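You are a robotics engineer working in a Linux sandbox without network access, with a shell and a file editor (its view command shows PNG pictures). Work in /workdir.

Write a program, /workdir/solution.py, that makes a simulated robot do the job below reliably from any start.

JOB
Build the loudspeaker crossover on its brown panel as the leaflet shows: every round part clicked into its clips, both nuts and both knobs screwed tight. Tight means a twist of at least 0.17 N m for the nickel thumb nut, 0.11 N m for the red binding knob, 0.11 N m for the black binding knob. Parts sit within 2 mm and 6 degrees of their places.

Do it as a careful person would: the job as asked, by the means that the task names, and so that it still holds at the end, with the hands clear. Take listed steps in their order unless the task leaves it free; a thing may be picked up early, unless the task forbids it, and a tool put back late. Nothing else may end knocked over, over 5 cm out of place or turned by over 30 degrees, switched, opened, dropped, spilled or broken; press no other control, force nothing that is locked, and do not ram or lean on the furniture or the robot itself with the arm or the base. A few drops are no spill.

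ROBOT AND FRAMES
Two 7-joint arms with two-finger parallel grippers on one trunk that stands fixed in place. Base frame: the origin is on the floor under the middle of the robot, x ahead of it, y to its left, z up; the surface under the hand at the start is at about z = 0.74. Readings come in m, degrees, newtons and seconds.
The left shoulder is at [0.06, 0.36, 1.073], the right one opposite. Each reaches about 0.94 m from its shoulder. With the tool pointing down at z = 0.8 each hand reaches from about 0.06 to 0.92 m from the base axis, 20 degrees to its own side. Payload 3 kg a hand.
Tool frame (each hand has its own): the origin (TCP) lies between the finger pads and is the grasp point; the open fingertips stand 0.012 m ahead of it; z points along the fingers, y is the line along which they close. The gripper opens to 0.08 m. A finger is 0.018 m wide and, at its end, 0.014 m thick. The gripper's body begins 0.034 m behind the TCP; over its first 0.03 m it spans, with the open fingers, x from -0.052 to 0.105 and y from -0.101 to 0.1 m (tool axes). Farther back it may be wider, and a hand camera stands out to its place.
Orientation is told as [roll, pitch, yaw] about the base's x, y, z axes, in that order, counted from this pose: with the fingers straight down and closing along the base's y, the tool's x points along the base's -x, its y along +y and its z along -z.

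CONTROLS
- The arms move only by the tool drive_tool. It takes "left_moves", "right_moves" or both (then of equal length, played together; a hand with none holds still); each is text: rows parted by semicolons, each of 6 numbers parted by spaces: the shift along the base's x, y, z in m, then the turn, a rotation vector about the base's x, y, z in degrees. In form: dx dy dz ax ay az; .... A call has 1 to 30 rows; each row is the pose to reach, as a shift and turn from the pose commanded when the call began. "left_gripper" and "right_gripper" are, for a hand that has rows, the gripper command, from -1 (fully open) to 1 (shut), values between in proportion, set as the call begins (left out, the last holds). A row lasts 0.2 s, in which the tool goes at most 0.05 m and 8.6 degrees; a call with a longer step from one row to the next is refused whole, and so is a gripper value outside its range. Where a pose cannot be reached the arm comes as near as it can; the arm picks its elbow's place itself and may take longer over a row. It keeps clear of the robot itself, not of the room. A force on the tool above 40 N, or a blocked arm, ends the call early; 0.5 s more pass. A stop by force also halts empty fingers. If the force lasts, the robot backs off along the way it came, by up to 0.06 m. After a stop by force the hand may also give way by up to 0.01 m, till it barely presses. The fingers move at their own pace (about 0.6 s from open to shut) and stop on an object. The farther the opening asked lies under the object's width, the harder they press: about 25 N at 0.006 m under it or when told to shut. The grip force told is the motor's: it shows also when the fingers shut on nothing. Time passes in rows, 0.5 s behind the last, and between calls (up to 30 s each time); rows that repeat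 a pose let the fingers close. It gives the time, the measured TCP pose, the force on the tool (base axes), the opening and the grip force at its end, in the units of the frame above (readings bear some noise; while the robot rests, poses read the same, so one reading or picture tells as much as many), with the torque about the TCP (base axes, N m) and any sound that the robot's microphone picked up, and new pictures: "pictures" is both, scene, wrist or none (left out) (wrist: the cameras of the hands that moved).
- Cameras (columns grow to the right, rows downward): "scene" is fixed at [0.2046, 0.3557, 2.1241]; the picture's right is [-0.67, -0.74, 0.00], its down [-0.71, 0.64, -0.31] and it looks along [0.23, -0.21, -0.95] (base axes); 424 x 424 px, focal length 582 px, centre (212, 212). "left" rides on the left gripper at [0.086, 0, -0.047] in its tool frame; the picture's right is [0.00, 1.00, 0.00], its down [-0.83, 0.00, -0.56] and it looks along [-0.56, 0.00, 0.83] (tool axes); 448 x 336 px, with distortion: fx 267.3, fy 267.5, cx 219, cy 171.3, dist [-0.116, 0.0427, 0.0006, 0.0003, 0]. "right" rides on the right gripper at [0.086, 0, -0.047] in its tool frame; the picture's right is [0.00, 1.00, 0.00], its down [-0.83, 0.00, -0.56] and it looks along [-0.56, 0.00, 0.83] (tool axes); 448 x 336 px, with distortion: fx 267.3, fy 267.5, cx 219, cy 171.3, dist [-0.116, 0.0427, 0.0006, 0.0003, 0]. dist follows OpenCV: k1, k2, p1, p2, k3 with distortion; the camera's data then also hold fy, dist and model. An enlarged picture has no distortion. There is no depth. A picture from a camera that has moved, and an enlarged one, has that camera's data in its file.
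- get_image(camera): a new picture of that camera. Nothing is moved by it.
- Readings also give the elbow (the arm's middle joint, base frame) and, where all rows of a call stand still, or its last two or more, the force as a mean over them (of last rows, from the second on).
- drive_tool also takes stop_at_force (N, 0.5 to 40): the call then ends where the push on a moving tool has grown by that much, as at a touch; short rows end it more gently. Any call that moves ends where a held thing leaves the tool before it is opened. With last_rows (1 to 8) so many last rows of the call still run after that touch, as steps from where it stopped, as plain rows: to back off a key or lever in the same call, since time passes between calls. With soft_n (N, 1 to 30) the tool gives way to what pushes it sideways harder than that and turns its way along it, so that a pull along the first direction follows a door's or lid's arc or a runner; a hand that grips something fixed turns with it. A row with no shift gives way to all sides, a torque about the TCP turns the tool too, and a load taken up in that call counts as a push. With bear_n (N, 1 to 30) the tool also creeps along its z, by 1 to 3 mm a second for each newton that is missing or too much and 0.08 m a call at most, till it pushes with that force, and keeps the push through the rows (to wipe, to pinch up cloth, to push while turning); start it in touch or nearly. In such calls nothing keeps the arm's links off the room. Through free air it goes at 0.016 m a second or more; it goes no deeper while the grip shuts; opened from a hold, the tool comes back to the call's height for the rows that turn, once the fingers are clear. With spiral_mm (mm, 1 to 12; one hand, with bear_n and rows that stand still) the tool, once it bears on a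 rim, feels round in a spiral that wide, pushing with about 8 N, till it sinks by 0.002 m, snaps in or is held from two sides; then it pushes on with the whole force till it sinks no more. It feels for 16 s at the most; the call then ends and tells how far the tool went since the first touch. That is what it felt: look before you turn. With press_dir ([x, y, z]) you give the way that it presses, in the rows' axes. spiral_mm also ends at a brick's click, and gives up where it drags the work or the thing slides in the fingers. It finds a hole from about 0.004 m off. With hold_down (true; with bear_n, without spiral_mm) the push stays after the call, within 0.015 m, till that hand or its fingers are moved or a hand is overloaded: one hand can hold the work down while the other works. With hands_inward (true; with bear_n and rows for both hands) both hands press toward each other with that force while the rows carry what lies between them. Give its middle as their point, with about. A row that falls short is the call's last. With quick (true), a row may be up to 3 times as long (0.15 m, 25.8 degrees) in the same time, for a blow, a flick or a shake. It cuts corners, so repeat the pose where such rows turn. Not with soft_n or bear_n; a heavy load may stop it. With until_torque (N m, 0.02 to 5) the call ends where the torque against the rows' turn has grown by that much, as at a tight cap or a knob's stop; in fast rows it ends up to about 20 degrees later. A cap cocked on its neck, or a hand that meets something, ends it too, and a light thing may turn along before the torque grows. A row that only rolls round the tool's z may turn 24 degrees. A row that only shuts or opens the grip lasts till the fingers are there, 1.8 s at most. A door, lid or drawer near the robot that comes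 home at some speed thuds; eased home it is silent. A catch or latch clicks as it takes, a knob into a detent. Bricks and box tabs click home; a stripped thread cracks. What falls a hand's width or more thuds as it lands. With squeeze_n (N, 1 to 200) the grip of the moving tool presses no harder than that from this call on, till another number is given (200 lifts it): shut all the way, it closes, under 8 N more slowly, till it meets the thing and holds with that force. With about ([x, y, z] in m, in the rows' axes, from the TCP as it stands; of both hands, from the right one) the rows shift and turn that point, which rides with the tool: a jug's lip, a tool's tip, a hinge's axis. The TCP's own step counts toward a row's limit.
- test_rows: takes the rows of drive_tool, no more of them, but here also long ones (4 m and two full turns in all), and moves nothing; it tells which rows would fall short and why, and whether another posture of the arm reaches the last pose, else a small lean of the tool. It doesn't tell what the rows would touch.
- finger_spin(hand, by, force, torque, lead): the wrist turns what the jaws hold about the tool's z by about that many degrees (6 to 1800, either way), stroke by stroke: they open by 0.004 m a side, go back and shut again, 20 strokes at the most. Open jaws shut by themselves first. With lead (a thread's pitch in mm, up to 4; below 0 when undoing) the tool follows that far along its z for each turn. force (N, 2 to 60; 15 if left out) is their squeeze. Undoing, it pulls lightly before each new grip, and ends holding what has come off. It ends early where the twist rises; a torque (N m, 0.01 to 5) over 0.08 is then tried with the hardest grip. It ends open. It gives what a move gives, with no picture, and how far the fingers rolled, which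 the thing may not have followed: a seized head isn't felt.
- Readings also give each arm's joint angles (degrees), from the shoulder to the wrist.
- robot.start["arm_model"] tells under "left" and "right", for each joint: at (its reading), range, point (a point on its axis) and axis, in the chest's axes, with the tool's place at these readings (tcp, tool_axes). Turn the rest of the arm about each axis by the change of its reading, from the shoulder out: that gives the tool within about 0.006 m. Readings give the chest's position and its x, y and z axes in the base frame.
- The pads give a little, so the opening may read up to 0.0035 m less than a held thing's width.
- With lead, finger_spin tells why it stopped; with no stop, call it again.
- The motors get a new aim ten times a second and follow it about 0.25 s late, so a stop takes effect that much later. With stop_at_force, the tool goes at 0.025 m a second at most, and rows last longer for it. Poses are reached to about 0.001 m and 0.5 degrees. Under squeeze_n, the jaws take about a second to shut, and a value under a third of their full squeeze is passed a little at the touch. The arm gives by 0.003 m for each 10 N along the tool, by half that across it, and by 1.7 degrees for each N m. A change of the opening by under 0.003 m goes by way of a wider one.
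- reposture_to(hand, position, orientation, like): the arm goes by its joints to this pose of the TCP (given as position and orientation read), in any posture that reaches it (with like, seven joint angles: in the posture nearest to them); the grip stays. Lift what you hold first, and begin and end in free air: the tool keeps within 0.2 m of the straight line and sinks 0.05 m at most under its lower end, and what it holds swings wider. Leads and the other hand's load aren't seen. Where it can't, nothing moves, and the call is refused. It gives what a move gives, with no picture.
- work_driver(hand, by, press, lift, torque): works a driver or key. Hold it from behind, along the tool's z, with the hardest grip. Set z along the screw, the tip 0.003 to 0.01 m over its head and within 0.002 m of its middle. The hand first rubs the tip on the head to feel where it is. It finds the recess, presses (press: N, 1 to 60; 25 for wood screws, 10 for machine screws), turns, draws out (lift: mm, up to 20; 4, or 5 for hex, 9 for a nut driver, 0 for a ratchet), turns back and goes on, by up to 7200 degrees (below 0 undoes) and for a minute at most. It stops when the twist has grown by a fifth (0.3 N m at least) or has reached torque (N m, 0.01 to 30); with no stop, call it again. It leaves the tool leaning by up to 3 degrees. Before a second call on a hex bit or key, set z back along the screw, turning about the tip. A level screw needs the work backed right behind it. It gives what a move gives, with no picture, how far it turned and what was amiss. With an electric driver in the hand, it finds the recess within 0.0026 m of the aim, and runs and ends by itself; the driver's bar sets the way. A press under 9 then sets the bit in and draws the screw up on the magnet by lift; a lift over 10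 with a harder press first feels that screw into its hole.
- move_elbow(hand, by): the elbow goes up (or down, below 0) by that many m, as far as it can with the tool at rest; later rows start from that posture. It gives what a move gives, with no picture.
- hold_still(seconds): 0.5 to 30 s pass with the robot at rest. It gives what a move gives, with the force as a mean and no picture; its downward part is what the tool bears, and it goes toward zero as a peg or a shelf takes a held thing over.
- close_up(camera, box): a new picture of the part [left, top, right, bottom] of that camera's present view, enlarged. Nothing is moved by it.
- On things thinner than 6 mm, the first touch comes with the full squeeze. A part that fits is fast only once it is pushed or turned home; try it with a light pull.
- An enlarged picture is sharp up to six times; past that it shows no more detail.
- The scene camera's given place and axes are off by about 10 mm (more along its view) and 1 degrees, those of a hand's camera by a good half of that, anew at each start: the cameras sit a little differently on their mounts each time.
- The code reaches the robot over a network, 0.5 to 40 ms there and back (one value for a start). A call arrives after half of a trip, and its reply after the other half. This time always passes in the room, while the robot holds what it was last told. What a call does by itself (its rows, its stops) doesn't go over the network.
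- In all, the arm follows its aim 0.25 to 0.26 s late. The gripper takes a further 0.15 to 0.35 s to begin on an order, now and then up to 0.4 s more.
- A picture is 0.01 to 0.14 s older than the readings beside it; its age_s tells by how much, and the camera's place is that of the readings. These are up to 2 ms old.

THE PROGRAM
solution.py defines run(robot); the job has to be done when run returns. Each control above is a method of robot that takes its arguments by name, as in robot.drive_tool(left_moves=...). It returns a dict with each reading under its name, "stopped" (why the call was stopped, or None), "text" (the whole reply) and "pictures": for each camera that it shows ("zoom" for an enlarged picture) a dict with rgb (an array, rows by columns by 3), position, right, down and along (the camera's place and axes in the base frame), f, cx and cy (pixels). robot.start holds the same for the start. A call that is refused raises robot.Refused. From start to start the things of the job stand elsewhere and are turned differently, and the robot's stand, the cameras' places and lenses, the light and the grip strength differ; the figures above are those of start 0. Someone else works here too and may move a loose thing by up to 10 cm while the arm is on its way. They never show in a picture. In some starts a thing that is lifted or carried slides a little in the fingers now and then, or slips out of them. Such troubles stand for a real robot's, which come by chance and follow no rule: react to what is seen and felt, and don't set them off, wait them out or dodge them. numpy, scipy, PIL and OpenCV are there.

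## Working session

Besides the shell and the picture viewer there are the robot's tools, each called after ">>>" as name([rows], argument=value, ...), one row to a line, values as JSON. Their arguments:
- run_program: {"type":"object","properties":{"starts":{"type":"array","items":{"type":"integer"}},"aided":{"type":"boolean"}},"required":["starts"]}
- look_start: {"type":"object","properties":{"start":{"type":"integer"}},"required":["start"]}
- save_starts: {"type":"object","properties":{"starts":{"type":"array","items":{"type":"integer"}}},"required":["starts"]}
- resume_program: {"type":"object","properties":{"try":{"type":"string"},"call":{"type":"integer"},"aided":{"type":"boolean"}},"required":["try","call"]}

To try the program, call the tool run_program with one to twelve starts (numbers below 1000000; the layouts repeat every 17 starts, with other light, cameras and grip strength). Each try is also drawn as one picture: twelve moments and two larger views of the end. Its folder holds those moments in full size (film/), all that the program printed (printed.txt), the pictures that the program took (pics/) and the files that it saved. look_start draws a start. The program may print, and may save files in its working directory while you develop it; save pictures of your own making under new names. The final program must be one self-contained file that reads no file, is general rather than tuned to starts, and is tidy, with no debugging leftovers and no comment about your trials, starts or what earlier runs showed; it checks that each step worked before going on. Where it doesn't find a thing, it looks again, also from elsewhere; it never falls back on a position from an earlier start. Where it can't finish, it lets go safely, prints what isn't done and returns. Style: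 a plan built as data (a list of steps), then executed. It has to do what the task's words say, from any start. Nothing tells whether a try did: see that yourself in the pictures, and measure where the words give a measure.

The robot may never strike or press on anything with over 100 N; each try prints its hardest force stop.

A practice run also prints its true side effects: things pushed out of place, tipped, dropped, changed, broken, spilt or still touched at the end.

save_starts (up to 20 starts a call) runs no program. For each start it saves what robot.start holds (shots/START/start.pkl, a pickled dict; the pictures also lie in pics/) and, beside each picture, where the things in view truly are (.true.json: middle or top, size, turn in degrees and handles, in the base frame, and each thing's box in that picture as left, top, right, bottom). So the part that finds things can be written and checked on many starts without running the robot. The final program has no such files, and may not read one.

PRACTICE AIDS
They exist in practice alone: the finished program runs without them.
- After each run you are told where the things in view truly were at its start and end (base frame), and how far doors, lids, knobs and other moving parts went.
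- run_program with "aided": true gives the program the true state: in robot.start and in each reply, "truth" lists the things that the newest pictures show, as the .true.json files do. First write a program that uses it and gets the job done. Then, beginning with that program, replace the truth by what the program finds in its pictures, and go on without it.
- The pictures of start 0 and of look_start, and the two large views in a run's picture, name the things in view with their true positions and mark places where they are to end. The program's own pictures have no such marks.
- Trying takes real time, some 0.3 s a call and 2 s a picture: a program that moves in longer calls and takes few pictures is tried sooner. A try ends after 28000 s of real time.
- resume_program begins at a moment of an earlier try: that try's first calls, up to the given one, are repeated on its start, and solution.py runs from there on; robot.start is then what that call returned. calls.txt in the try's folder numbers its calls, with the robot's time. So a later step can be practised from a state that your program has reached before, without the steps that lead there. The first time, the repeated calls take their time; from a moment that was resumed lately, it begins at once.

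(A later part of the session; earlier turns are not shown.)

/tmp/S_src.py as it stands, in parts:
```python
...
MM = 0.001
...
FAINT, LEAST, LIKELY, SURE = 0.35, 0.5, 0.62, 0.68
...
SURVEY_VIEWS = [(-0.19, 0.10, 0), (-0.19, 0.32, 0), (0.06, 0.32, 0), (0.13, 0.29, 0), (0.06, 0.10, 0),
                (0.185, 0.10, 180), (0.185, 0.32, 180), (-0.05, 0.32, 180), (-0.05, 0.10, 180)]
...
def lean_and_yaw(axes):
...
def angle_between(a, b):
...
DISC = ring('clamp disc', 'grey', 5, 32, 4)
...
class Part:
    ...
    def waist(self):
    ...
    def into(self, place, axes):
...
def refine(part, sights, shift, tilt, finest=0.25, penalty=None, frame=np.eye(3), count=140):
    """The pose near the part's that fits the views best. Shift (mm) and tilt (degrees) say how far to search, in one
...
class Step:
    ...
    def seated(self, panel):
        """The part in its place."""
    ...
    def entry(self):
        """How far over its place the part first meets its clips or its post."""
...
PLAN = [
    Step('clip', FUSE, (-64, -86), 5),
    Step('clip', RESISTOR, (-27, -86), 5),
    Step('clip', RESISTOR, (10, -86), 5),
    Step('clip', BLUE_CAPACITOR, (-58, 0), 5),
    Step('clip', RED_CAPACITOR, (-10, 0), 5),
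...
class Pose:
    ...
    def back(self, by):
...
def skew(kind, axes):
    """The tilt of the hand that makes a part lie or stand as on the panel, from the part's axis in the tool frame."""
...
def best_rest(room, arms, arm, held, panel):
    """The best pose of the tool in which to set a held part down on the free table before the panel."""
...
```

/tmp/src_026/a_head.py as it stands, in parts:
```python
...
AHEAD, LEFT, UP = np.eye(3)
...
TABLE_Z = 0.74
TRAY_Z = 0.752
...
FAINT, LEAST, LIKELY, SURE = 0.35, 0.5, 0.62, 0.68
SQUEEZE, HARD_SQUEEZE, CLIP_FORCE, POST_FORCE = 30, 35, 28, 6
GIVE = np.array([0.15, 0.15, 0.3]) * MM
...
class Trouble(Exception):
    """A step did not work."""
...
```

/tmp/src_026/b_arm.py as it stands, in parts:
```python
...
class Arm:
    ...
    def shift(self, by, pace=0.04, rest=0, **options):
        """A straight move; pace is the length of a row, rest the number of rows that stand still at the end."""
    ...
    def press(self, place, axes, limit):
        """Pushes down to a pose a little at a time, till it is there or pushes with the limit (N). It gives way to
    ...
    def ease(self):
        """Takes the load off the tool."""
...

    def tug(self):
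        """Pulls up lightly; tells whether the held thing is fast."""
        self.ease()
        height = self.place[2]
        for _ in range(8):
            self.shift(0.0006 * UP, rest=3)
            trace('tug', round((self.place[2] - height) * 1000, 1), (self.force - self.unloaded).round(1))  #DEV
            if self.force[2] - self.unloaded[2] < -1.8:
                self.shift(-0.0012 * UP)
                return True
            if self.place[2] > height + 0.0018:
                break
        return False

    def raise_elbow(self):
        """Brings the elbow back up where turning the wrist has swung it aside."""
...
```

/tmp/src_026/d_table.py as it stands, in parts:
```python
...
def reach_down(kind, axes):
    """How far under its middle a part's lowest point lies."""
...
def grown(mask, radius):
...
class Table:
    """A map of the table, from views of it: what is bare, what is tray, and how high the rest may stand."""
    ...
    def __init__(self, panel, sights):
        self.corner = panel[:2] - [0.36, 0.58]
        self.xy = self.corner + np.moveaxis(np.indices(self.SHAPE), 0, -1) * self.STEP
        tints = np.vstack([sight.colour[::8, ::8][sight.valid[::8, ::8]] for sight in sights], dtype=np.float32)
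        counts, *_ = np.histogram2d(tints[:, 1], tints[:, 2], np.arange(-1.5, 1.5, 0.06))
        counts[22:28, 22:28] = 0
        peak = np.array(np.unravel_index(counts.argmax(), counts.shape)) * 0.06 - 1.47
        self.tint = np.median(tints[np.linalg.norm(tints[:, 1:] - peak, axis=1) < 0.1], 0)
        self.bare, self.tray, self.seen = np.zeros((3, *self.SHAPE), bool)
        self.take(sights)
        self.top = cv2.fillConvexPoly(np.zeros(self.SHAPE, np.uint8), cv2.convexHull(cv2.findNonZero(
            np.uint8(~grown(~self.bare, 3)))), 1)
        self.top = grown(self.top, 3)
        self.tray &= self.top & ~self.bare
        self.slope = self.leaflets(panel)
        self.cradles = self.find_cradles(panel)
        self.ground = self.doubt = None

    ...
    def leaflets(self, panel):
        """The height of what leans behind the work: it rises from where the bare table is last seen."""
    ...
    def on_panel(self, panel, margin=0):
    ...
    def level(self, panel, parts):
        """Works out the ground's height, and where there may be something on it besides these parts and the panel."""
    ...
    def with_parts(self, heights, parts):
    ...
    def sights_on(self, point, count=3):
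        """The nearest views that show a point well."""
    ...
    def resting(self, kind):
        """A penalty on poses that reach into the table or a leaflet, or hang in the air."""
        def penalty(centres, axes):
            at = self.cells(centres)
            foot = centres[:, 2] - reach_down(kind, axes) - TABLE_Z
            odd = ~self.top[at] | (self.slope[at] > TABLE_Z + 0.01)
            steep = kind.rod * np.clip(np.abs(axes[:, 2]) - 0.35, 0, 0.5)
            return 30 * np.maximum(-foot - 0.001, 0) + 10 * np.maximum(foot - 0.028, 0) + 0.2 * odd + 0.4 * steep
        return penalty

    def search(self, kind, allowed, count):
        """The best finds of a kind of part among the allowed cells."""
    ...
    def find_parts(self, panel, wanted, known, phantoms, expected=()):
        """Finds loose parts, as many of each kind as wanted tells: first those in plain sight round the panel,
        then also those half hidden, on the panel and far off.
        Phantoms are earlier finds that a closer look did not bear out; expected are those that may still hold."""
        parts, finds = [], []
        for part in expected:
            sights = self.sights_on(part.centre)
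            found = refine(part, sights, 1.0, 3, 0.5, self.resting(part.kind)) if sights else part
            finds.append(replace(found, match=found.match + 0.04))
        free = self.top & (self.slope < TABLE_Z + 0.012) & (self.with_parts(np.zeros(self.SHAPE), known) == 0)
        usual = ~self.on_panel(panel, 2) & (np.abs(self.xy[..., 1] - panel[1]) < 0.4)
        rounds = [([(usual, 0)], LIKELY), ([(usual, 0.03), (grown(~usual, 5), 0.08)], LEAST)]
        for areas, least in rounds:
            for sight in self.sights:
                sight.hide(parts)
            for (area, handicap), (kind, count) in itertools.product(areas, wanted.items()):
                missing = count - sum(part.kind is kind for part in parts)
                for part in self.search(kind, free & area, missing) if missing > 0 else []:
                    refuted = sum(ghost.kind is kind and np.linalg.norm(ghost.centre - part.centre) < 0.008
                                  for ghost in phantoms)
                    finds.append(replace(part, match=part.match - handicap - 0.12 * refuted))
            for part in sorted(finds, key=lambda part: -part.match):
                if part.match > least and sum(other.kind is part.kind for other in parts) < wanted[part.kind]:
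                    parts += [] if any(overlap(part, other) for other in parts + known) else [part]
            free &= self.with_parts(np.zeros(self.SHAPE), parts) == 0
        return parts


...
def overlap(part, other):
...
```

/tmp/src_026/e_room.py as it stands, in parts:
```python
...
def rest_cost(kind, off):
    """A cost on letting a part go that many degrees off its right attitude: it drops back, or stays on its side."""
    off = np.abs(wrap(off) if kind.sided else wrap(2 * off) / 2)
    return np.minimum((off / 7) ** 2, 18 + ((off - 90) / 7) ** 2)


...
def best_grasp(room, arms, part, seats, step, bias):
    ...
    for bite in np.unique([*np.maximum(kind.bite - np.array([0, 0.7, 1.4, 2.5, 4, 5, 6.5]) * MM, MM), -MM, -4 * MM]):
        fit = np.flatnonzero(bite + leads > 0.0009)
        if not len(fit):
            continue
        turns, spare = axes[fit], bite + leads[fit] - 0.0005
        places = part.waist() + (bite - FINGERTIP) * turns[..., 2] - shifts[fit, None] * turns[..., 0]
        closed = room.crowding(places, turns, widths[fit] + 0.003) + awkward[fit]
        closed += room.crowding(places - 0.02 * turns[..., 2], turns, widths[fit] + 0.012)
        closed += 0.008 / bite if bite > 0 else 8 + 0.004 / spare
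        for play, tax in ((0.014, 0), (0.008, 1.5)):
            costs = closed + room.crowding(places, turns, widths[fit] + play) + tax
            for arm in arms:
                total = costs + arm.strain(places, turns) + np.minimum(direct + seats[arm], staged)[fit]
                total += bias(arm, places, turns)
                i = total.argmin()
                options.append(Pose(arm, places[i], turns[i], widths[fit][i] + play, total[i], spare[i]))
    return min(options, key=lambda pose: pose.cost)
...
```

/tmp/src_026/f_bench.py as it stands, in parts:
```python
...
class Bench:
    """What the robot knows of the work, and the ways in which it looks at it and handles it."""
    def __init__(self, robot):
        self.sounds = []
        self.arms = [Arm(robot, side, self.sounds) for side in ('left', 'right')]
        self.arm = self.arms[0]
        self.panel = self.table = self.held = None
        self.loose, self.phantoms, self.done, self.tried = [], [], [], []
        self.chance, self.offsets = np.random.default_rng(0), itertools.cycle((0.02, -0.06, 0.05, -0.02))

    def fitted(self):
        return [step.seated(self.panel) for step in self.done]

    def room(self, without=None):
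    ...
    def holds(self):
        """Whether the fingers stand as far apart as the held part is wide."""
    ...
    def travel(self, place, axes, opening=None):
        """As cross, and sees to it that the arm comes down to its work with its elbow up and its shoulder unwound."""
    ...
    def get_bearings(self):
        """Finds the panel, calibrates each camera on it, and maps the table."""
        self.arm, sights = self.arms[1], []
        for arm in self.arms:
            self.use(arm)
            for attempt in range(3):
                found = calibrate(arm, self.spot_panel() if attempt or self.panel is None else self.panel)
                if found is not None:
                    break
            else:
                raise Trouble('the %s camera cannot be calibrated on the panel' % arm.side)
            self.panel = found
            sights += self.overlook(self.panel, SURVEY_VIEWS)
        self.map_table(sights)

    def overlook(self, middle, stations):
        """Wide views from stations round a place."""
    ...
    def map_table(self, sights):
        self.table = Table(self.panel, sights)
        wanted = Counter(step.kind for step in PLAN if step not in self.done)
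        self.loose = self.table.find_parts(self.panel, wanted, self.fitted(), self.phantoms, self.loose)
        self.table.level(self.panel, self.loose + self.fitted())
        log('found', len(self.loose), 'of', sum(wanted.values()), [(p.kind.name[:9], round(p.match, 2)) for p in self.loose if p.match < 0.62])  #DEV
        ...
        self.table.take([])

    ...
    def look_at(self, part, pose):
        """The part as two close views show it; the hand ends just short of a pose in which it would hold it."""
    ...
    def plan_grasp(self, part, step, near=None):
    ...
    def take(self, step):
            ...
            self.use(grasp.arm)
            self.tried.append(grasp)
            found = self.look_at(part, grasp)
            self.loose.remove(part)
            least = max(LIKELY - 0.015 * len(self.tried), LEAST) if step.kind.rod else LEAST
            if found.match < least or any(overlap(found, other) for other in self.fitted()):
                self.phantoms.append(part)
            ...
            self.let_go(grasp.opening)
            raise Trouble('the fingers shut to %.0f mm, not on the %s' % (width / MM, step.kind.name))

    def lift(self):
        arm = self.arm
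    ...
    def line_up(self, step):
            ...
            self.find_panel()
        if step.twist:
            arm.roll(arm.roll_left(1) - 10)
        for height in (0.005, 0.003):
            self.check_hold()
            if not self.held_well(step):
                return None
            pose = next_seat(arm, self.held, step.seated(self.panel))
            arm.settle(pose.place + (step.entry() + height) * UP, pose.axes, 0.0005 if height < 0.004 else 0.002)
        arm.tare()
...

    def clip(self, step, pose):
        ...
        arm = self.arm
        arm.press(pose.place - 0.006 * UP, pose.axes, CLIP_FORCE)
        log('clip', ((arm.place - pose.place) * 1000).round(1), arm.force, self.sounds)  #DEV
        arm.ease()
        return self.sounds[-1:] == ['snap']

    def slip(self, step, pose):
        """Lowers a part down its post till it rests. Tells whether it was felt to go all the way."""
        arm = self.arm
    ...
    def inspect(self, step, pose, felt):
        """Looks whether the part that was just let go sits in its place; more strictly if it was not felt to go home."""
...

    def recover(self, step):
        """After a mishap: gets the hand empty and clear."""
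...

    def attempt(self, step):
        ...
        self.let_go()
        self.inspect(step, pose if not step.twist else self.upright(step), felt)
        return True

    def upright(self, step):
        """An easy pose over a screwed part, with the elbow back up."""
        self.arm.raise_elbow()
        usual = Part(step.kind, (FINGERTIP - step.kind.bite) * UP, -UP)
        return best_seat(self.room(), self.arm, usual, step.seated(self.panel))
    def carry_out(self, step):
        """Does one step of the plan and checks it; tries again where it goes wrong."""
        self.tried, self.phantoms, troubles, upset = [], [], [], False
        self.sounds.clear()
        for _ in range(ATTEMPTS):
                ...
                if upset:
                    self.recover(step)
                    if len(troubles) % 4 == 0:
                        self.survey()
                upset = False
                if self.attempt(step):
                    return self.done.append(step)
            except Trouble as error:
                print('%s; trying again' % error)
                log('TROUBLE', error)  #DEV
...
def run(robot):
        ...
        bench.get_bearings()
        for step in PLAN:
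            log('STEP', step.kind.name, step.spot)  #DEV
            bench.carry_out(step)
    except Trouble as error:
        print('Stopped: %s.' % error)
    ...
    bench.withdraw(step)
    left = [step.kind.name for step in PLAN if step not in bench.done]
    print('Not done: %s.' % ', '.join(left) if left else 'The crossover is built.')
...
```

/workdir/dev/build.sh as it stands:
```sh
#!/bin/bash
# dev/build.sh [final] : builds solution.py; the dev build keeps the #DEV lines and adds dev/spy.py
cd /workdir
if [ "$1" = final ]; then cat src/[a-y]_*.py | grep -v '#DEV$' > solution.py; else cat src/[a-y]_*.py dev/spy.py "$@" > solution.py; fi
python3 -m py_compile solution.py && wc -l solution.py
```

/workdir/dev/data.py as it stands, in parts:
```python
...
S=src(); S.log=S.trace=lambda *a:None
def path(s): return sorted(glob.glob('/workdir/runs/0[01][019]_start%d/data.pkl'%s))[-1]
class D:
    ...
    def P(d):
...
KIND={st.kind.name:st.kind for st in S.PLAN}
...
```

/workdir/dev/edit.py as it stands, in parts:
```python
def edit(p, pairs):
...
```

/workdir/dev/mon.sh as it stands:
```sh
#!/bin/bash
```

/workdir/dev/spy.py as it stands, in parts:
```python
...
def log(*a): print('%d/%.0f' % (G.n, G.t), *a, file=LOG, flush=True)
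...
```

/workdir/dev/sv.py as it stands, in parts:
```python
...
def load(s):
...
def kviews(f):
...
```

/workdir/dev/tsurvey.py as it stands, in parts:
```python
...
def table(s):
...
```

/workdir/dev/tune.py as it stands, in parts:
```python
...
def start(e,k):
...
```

```bash
cd /workdir; python3 - <<'E'
import sys; sys.path.insert(0,'dev')
from edit import edit
edit('src/a_head.py',[("SQUEEZE, HARD_SQUEEZE, CLIP_FORCE, POST_FORCE = 30, 35, 28, 6","SQUEEZE, HARD_SQUEEZE, POST_FORCE, CLIP_FORCES = 30, 35, 6, (14, 28)")])
edit('src/b_arm.py',[("""    def tug(self):""","""    def lift_off(self):
        \"\"\"Takes the load off the tool and rises a little, so that the fingertips touch nothing as they open.\"\"\"
        height = self.place[2] + 0.001
        self.ease()
        for _ in range(4):
            if self.place[2] < height:
                self.shift(0.0015 * UP, rest=1)

    def tug(self):""")])
edit('src/d_table.py',[
("""        self.slope = self.leaflets(panel)
""","""        self.floor = np.where(grown(~grown(self.tray, 10), 12), TABLE_Z, TRAY_Z)
        self.slope = self.leaflets(panel)
"""),
('''"""A penalty on poses that reach into the table or a leaflet, or hang in the air."""''','''"""A penalty on poses that reach into the table, a tray or a leaflet, or hang in the air."""'''),
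("""            odd = ~self.top[at] | (self.slope[at] > TABLE_Z + 0.01)
""","""            sunk = centres[:, 2] - min(kind.radius, kind.length / 2) < self.floor[at] - 0.003
            odd = sunk | ~self.top[at] | (self.slope[at] > TABLE_Z + 0.01)
""")])
edit('src/e_room.py',[
("return np.minimum((off / 7) ** 2, 18 + ((off - 90) / 7) ** 2)","return np.minimum((off / (10 if kind.sided else 7)) ** 2, 18 + ((off - 90) / 7) ** 2)"),
("closed += 0.008 / bite if bite > 0 else 8 + 0.004 / spare","closed += (1 + kind.sided) * (0.008 / bite if bite > 0 else 8 + 0.004 / spare)")])
edit('src/f_bench.py',[
("""        arm.press(pose.place - 0.006 * UP, pose.axes, CLIP_FORCE)
""","""        for force in CLIP_FORCES:
            arm.press(pose.place - 0.006 * UP, pose.axes, force)
            if self.sounds[-1:] == ['snap']:
                break
"""),
("""        arm.ease()
        if arm.place[2] - pose.place[2] > step.entry() - 0.002:
            raise Trouble('the %s missed its post' % step.kind.name)
        return self.holds() and arm.place[2] - pose.place[2] < 0.003
""","""        short = arm.place[2] - pose.place[2]
        arm.lift_off()
        log('lifted', round((arm.place[2] - pose.place[2] - short) * 1000, 1), arm.force)  #DEV
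        if short > step.entry() - 0.002:
            raise Trouble('the %s missed its post' % step.kind.name)
        return self.holds() and short < 0.003
"""),
("""            least = max(LIKELY - 0.015 * len(self.tried), LEAST) if step.kind.rod else LEAST
""","""            least = max(LIKELY - 0.015 * len(self.tried), LEAST)
"""),
("""    def recover(self, step):""","""    def lost_beneath(self, step):
        \"\"\"Looks whether the part on which this one is to rest has come off the post; if so, it is to be fitted again.\"\"\"
        for under in [other for other in self.done if other.spot == step.spot][-1:]:
            seat = under.seated(self.panel)
            found = self.look_at(seat, self.over(under))
            log('beneath', found.match, (found.centre - seat.centre) * 1000)  #DEV
            if found.match < FAINT or found.match > LIKELY and np.linalg.norm(found.centre - seat.centre) > 0.008:
                self.done.remove(under)
                self.loose.append(found)
                return True
        return False

    def recover(self, step):"""),
("""        self.inspect(step, pose if not step.twist else self.upright(step), felt)
        return True

    def upright(self, step):
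        \"\"\"An easy pose over a screwed part, with the elbow back up.\"\"\"
        self.arm.raise_elbow()
        usual""","""        if step.twist:
            self.arm.raise_elbow()
        self.inspect(step, self.over(step) if step.twist else pose, felt)
        return True

    def over(self, step):
        \"\"\"An easy pose in which the hand would hold a part that sits on its post.\"\"\"
        usual"""),
("""                    self.recover(step)
                    if len""","""                    self.recover(step)
                    if self.lost_beneath(step):
                        return
                    if len"""),
("""                    return self.done.append(step)
""","""                    self.done.append(step)
                    return
"""),
("""        for step in PLAN:
            log('STEP', step.kind.name, step.spot)  #DEV
            bench.carry_out(step)
""","""        for _ in range(2 * len(PLAN)):
            for step in bench.to_do()[:1]:
                log('STEP', step.kind.name, step.spot)  #DEV
                bench.carry_out(step)
"""),
("left = [step.kind.name for step in PLAN if step not in bench.done]","left = [step.kind.name for step in bench.to_do()]"),
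("wanted = Counter(step.kind for step in PLAN if step not in self.done)","wanted = Counter(step.kind for step in self.to_do())"),
("""    def fitted(self):""","""    def to_do(self):
        return [step for step in PLAN if step not in self.done]

    def fitted(self):"""),
])
E
cat > dev/t33.py <<'E'
"""Looks for the missing parts in later surveys of a run."""
import sys; sys.path.insert(0,'/workdir/dev')
from sv import *
for f in sys.argv[2:]:
    r,sights=kviews(glob.glob('/workdir/runs/'+f+'*map.pkl')[0]); P=r['P']; T=S.Table(P,sights); k=[v for n,v in KIND.items() if n.startswith(sys.argv[1])][0]
    known=[st.seated(P) for st in S.PLAN[:-1]]
    free=T.top&(T.slope<S.TABLE_Z+.012)&(T.with_parts(np.zeros(T.SHAPE),known)==0); usual=~T.on_panel(P,2)&(np.abs(T.xy[...,1]-P[1])<.4)
    print(f,[(p.centre.round(3).tolist(),round(float(p.match),2)) for p in sorted(T.search(k,free&usual,1),key=lambda p:-p.match)[:4]])
cv2.imwrite('/workdir/v/a.png',np.uint8(np.dstack([T.floor>.745,T.tray,T.bare])*255)[::-1,::-1])
E
OMP_NUM_THREADS=1 timeout 400 python3 dev/t33.py nickel 026_start80/k1683 026_start80/k1844 026_start80/k2071 026_start80/k2230
```

```text
026_start80/k1683 [([0.438, -0.037, 0.752], 0.67), ([0.657, -0.063, 0.758], 0.58), ([0.614, 0.413, 0.757], 0.55), ([0.657, -0.151, 0.757], 0.54)]
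026_start80/k1844 [([0.438, -0.037, 0.752], 0.68), ([0.657, -0.151, 0.757], 0.61), ([0.658, -0.063, 0.758], 0.57), ([0.813, -0.073, 0.778], 0.49)]
026_start80/k2071 [([0.657, -0.063, 0.757], 0.73), ([0.438, -0.037, 0.752], 0.67), ([0.657, -0.151, 0.757], 0.66), ([0.654, -0.063, 0.758], 0.56)]
026_start80/k2230 [([0.438, -0.037, 0.752], 0.68), ([0.657, -0.151, 0.759], 0.65), ([0.657, -0.063, 0.757], 0.64), ([0.841, -0.062, 0.749], 0.53)]
```

View /workdir/v/a.png

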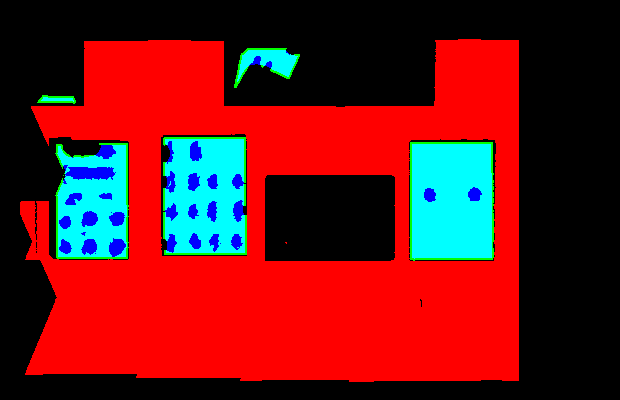

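```bash
cd /workdir; python3 - <<'E'
import sys; sys.path.insert(0,'dev')
from edit import edit
edit('src/d_table.py',[
("""        parts, finds = [], []
        for part in expected:
            sights = self.sights_on(part.centre)
            found = refine(part, sights, 1.0, 3, 0.5, self.resting(part.kind)) if sights else part
            finds.append(replace(found, match=found.match + 0.04))
""","""        parts, finds = [], []

        def note(part, handicap):
            refuted = sum(ghost.kind is part.kind and np.linalg.norm(ghost.centre - part.centre) < 0.009
                          for ghost in phantoms)
            finds.append(replace(part, match=part.match - handicap - 0.12 * refuted))

        for part in expected:
            sights = self.sights_on(part.centre)
            note(refine(part, sights, 1.0, 3, 0.5, self.resting(part.kind)) if sights else part, -0.04)
"""),
("""                    refuted = sum(ghost.kind is kind and np.linalg.norm(ghost.centre - part.centre) < 0.008
                                  for ghost in phantoms)
                    finds.append(replace(part, match=part.match - handicap - 0.12 * refuted))
""","""                    note(part, handicap)
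"""),
("Phantoms are earlier finds that a closer look did not bear out;","Phantoms are things that were mistaken for parts, or may be;"),
])
edit('src/f_bench.py',[
("self.loose, self.phantoms, self.done, self.tried = [], [], [], []","self.loose, self.pegs, self.phantoms, self.done, self.tried = [], [], [], [], []"),
("""            sights += self.overlook(self.panel, SURVEY_VIEWS)
        self.map_table(sights)
""","""            sights += self.overlook(self.panel, SURVEY_VIEWS)
        self.map_table(sights)
        self.pegs = [part for part in self.loose if part.kind is DISC]
"""),
("""        self.tried, self.phantoms, troubles, upset = [], [], [], False
""","""        self.tried, troubles, upset = [], [], False
        self.phantoms = [replace(peg, kind=step.kind) for peg in self.pegs if peg.kind is not step.kind]
"""),
("""        self.tried.append(grasp)
        self.travel(grasp.back(clear""","""        self.tried.append(grasp)
        self.phantoms += [part] if part.match < SURE else []
        self.travel(grasp.back(clear"""),
("""            raise Trouble('the fingers shut to %.0f mm, not on the %s' % (width / MM, step.kind.name))
""","""            raise Trouble('the fingers shut to %.0f mm, not on the %s' % (width / MM, step.kind.name))
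        self.phantoms = [ghost for ghost in self.phantoms if not overlap(ghost, part)]
"""),
])
E
cat dev/t10.py | head -40; cat > dev/t34.py <<'E'
"""Plans the turning over of a nut or knob on the free table."""
import sys; sys.path.insert(0,'/workdir/dev')
from sv import *
import types
r,sights=kviews(glob.glob('/workdir/runs/026_start80/k1683*map.pkl')[0]); P=r['P']; T=S.Table(P,sights); done=S.PLAN[:-1]; T.level(P,[s.seated(P) for s in done])
class R: pass
rb=R(); rb.start=pickle.load(open('/workdir/shots/0/start.pkl','rb')); B=S.Bench(rb); B.table,B.panel,B.done=T,P,list(done); B.arm=B.arms[1]
for step in (S.PLAN[-1],S.PLAN[10]):
  k=step.kind
  for ax in ([0,0,-1],[0,1,0],[1,0,0],[-1,0,0],[0,.77,.64]):
    ax=np.array(ax,float); p=S.Part(k,np.array([.44,-.03,.74+S.reach_down(k,ax)]),ax); B.loose=[p]; g=B.plan_grasp(p,step); h=p.into(g.place,g.axes); g.arm.width=2*k.radius
    rest=S.best_rest(B.room(p),B.arms,g.arm,h,P); w=(p.waist()-g.place)@g.axes
    print(k.name[:6],ax,g.arm.side,'cost %.1f'%g.cost,'lean',S.lean_and_yaw(g.axes)[0].round(),'shift %.1f bite %.1f'%(w[0]*1000,12.5-w[2]*1000),'skew %.0f'%S.skew(k,h.axis),'rest %.1f'%rest.cost,'tilt after %.0f'%S.angle_between(rest.axes@h.axis,S.UP))
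E
OMP_NUM_THREADS=1 timeout 400 python3 dev/t34.py
```

```text
import sys; sys.path.insert(0,'/workdir/dev')
from sv import *
from multiprocessing import Pool
class Rb: start=pickle.load(open('/workdir/shots/0/start.pkl','rb'))
def one(s):
    arms=[S.Arm(Rb,'left',[]),S.Arm(Rb,'right',[])]
    P,sights,truth=load(s); parts=[S.Part(KIND[n],c,a,m) for n,c,a,m in pickle.load(open('/tmp/parts%d.pkl'%s,'rb'))]
    T=S.Table(P,sights); T.level(P,parts); done=[]; out=[]; t0=time.time(); ns=0
    for st in S.PLAN:
        c=[p for p in parts if p.kind is st.kind]
        if not c: continue
        p=c[0]; parts.remove(p); room=S.Room(T,T.with_parts(T.with_panel(P),parts+done)); seat=st.seated(P); msg=[]
        if abs(p.axis[2])<.1 and p.kind.rod: p.axis=S.unit(p.axis*[1,1,0])
        if abs(p.axis[2])>.994: p.axis=S.UP*np.sign(p.axis[2])
        ideal=S.Part(p.kind,np.array([0,0,.0125-p.kind.bite*(.6 if p.kind.rod else 1)])+S.UP*p.kind.waist[:,1].mean()*.001,S.AHEAD if p.kind.rod else -S.UP)
        seats={a:S.best_seat(room,a,ideal,seat).cost for a in arms}
        for k in range(4):
            g=S.best_grasp(room,arms,p,seats,st,lambda *a:0); h=p.into(g.place,g.axes); off=S.skew(p.kind,h.axis); lean,yaw=S.lean_and_yaw(g.axes)
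            bite=12.5-h.waist()[2]*1000; g.arm.width=g.opening-.014
            ex=room.sunk(room.exact,g.place[None],g.axes[None],S.fingers(g.opening)).max()*1000; bd=room.sunk(room.highest,g.place[None],g.axes[None],S.BODY).max()*1000
            m='%s c%.0f lean%.0f %s b%.0f x%.0f ex%.0f bd%.0f'%(g.arm.side[0],g.cost,np.linalg.norm(lean),'end%.0f'%np.degrees(np.arccos(min(1,abs(h.axis[1])))) if abs(h.axis[1])>.7 else 'off%.0f'%off,bite,h.centre[0]*1000,ex,bd)
            if abs(off)<S.SQUARE[st.action] and abs(h.axis[1])<.7 and seats[g.arm]<100:
                if g.cost>9 or k: msg.append(m+' seat%.1f'%seats[g.arm])
                break
            r=S.best_rest(room,arms,g.arm,h,P); p=h.out_of(r.place,r.axes); ns+=1; msg.append(m+' >rest c%.1f tilt%.0f'%(r.cost,S.angle_between(p.axis,S.UP)))
            p.axis=S.unit(p.axis*[1,1,0]) if abs(p.axis[2])<.7 else S.UP*np.sign(p.axis[2]); p.centre[2]=.74+S.reach_down(p.kind,p.axis)
        if len(msg)>2 or msg and (float(msg[0].split()[1][1:])>(13 if len(msg)==1 else 18)): out.append('  %s: %s'%(p.kind.name[:12],' | '.join(msg)))
        done.append(seat)
    print('%d stagings %d t%.0f'%(s,ns,time.time()-t0),*out,sep='\n',flush=True)
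if __name__=='__main__':
    with Pool(2,maxtasksperchild=1) as p: p.map(one,list(map(int,sys.argv[1:])) or range(17),1)
nickel [ 0.  0. -1.] right cost 48.1 lean [28. 10. -0.] shift 7.0 bite 2.0 skew 150 rest 26.4 tilt after 105
nickel [0. 1. 0.] left cost 22.5 lean [-20.  -0.   0.] shift -0.0 bite 7.0 skew 70 rest 10.0 tilt after 25
nickel [1. 0. 0.] right cost 22.3 lean [ 0. 20. -0.] shift -0.0 bite 7.0 skew 70 rest 9.9 tilt after 25
nickel [-1.  0.  0.] right cost 26.2 lean [  0. -10.   0.] shift -0.0 bite 7.0 skew 80 rest 15.0 tilt after 30
nickel [0.   0.77 0.64] right cost 12.0 lean [-50.   0.   0.] shift -2.0 bite 4.5 skew -0 rest 1.6 tilt after 0
red bi [ 0.  0. -1.] right cost 40.6 lean [28. 10. -0.] shift 0.0 bite 4.0 skew 150 rest 26.3 tilt after 105
red bi [0. 1. 0.] left cost 24.2 lean [-20.  -0.   0.] shift 0.0 bite 4.0 skew 70 rest 9.9 tilt after 25
red bi [1. 0. 0.] right cost 24.3 lean [ 0. 20. -0.] shift 0.0 bite 4.0 skew 70 rest 9.9 tilt after 25
red bi [-1.  0.  0.] right cost 27.4 lean [  0. -20.   0.] shift 7.0 bite 4.0 skew 70 rest 18.0 tilt after 35
red bi [0.   0.77 0.64] right cost 12.0 lean [-50.   0.   0.] shift -2.0 bite 4.0 skew -0 rest 1.6 tilt after 0
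```

```bash
cd /workdir; dev/build.sh; (nohup dev/mon.sh > /tmp/mon.txt 2>&1 &) ; sleep 2; cat /tmp/mon.txt
```

```text
2102 solution.py
14:43:35 382 3602 load 0.46 0 13 13 4 3 3 3 3 3 3 
```

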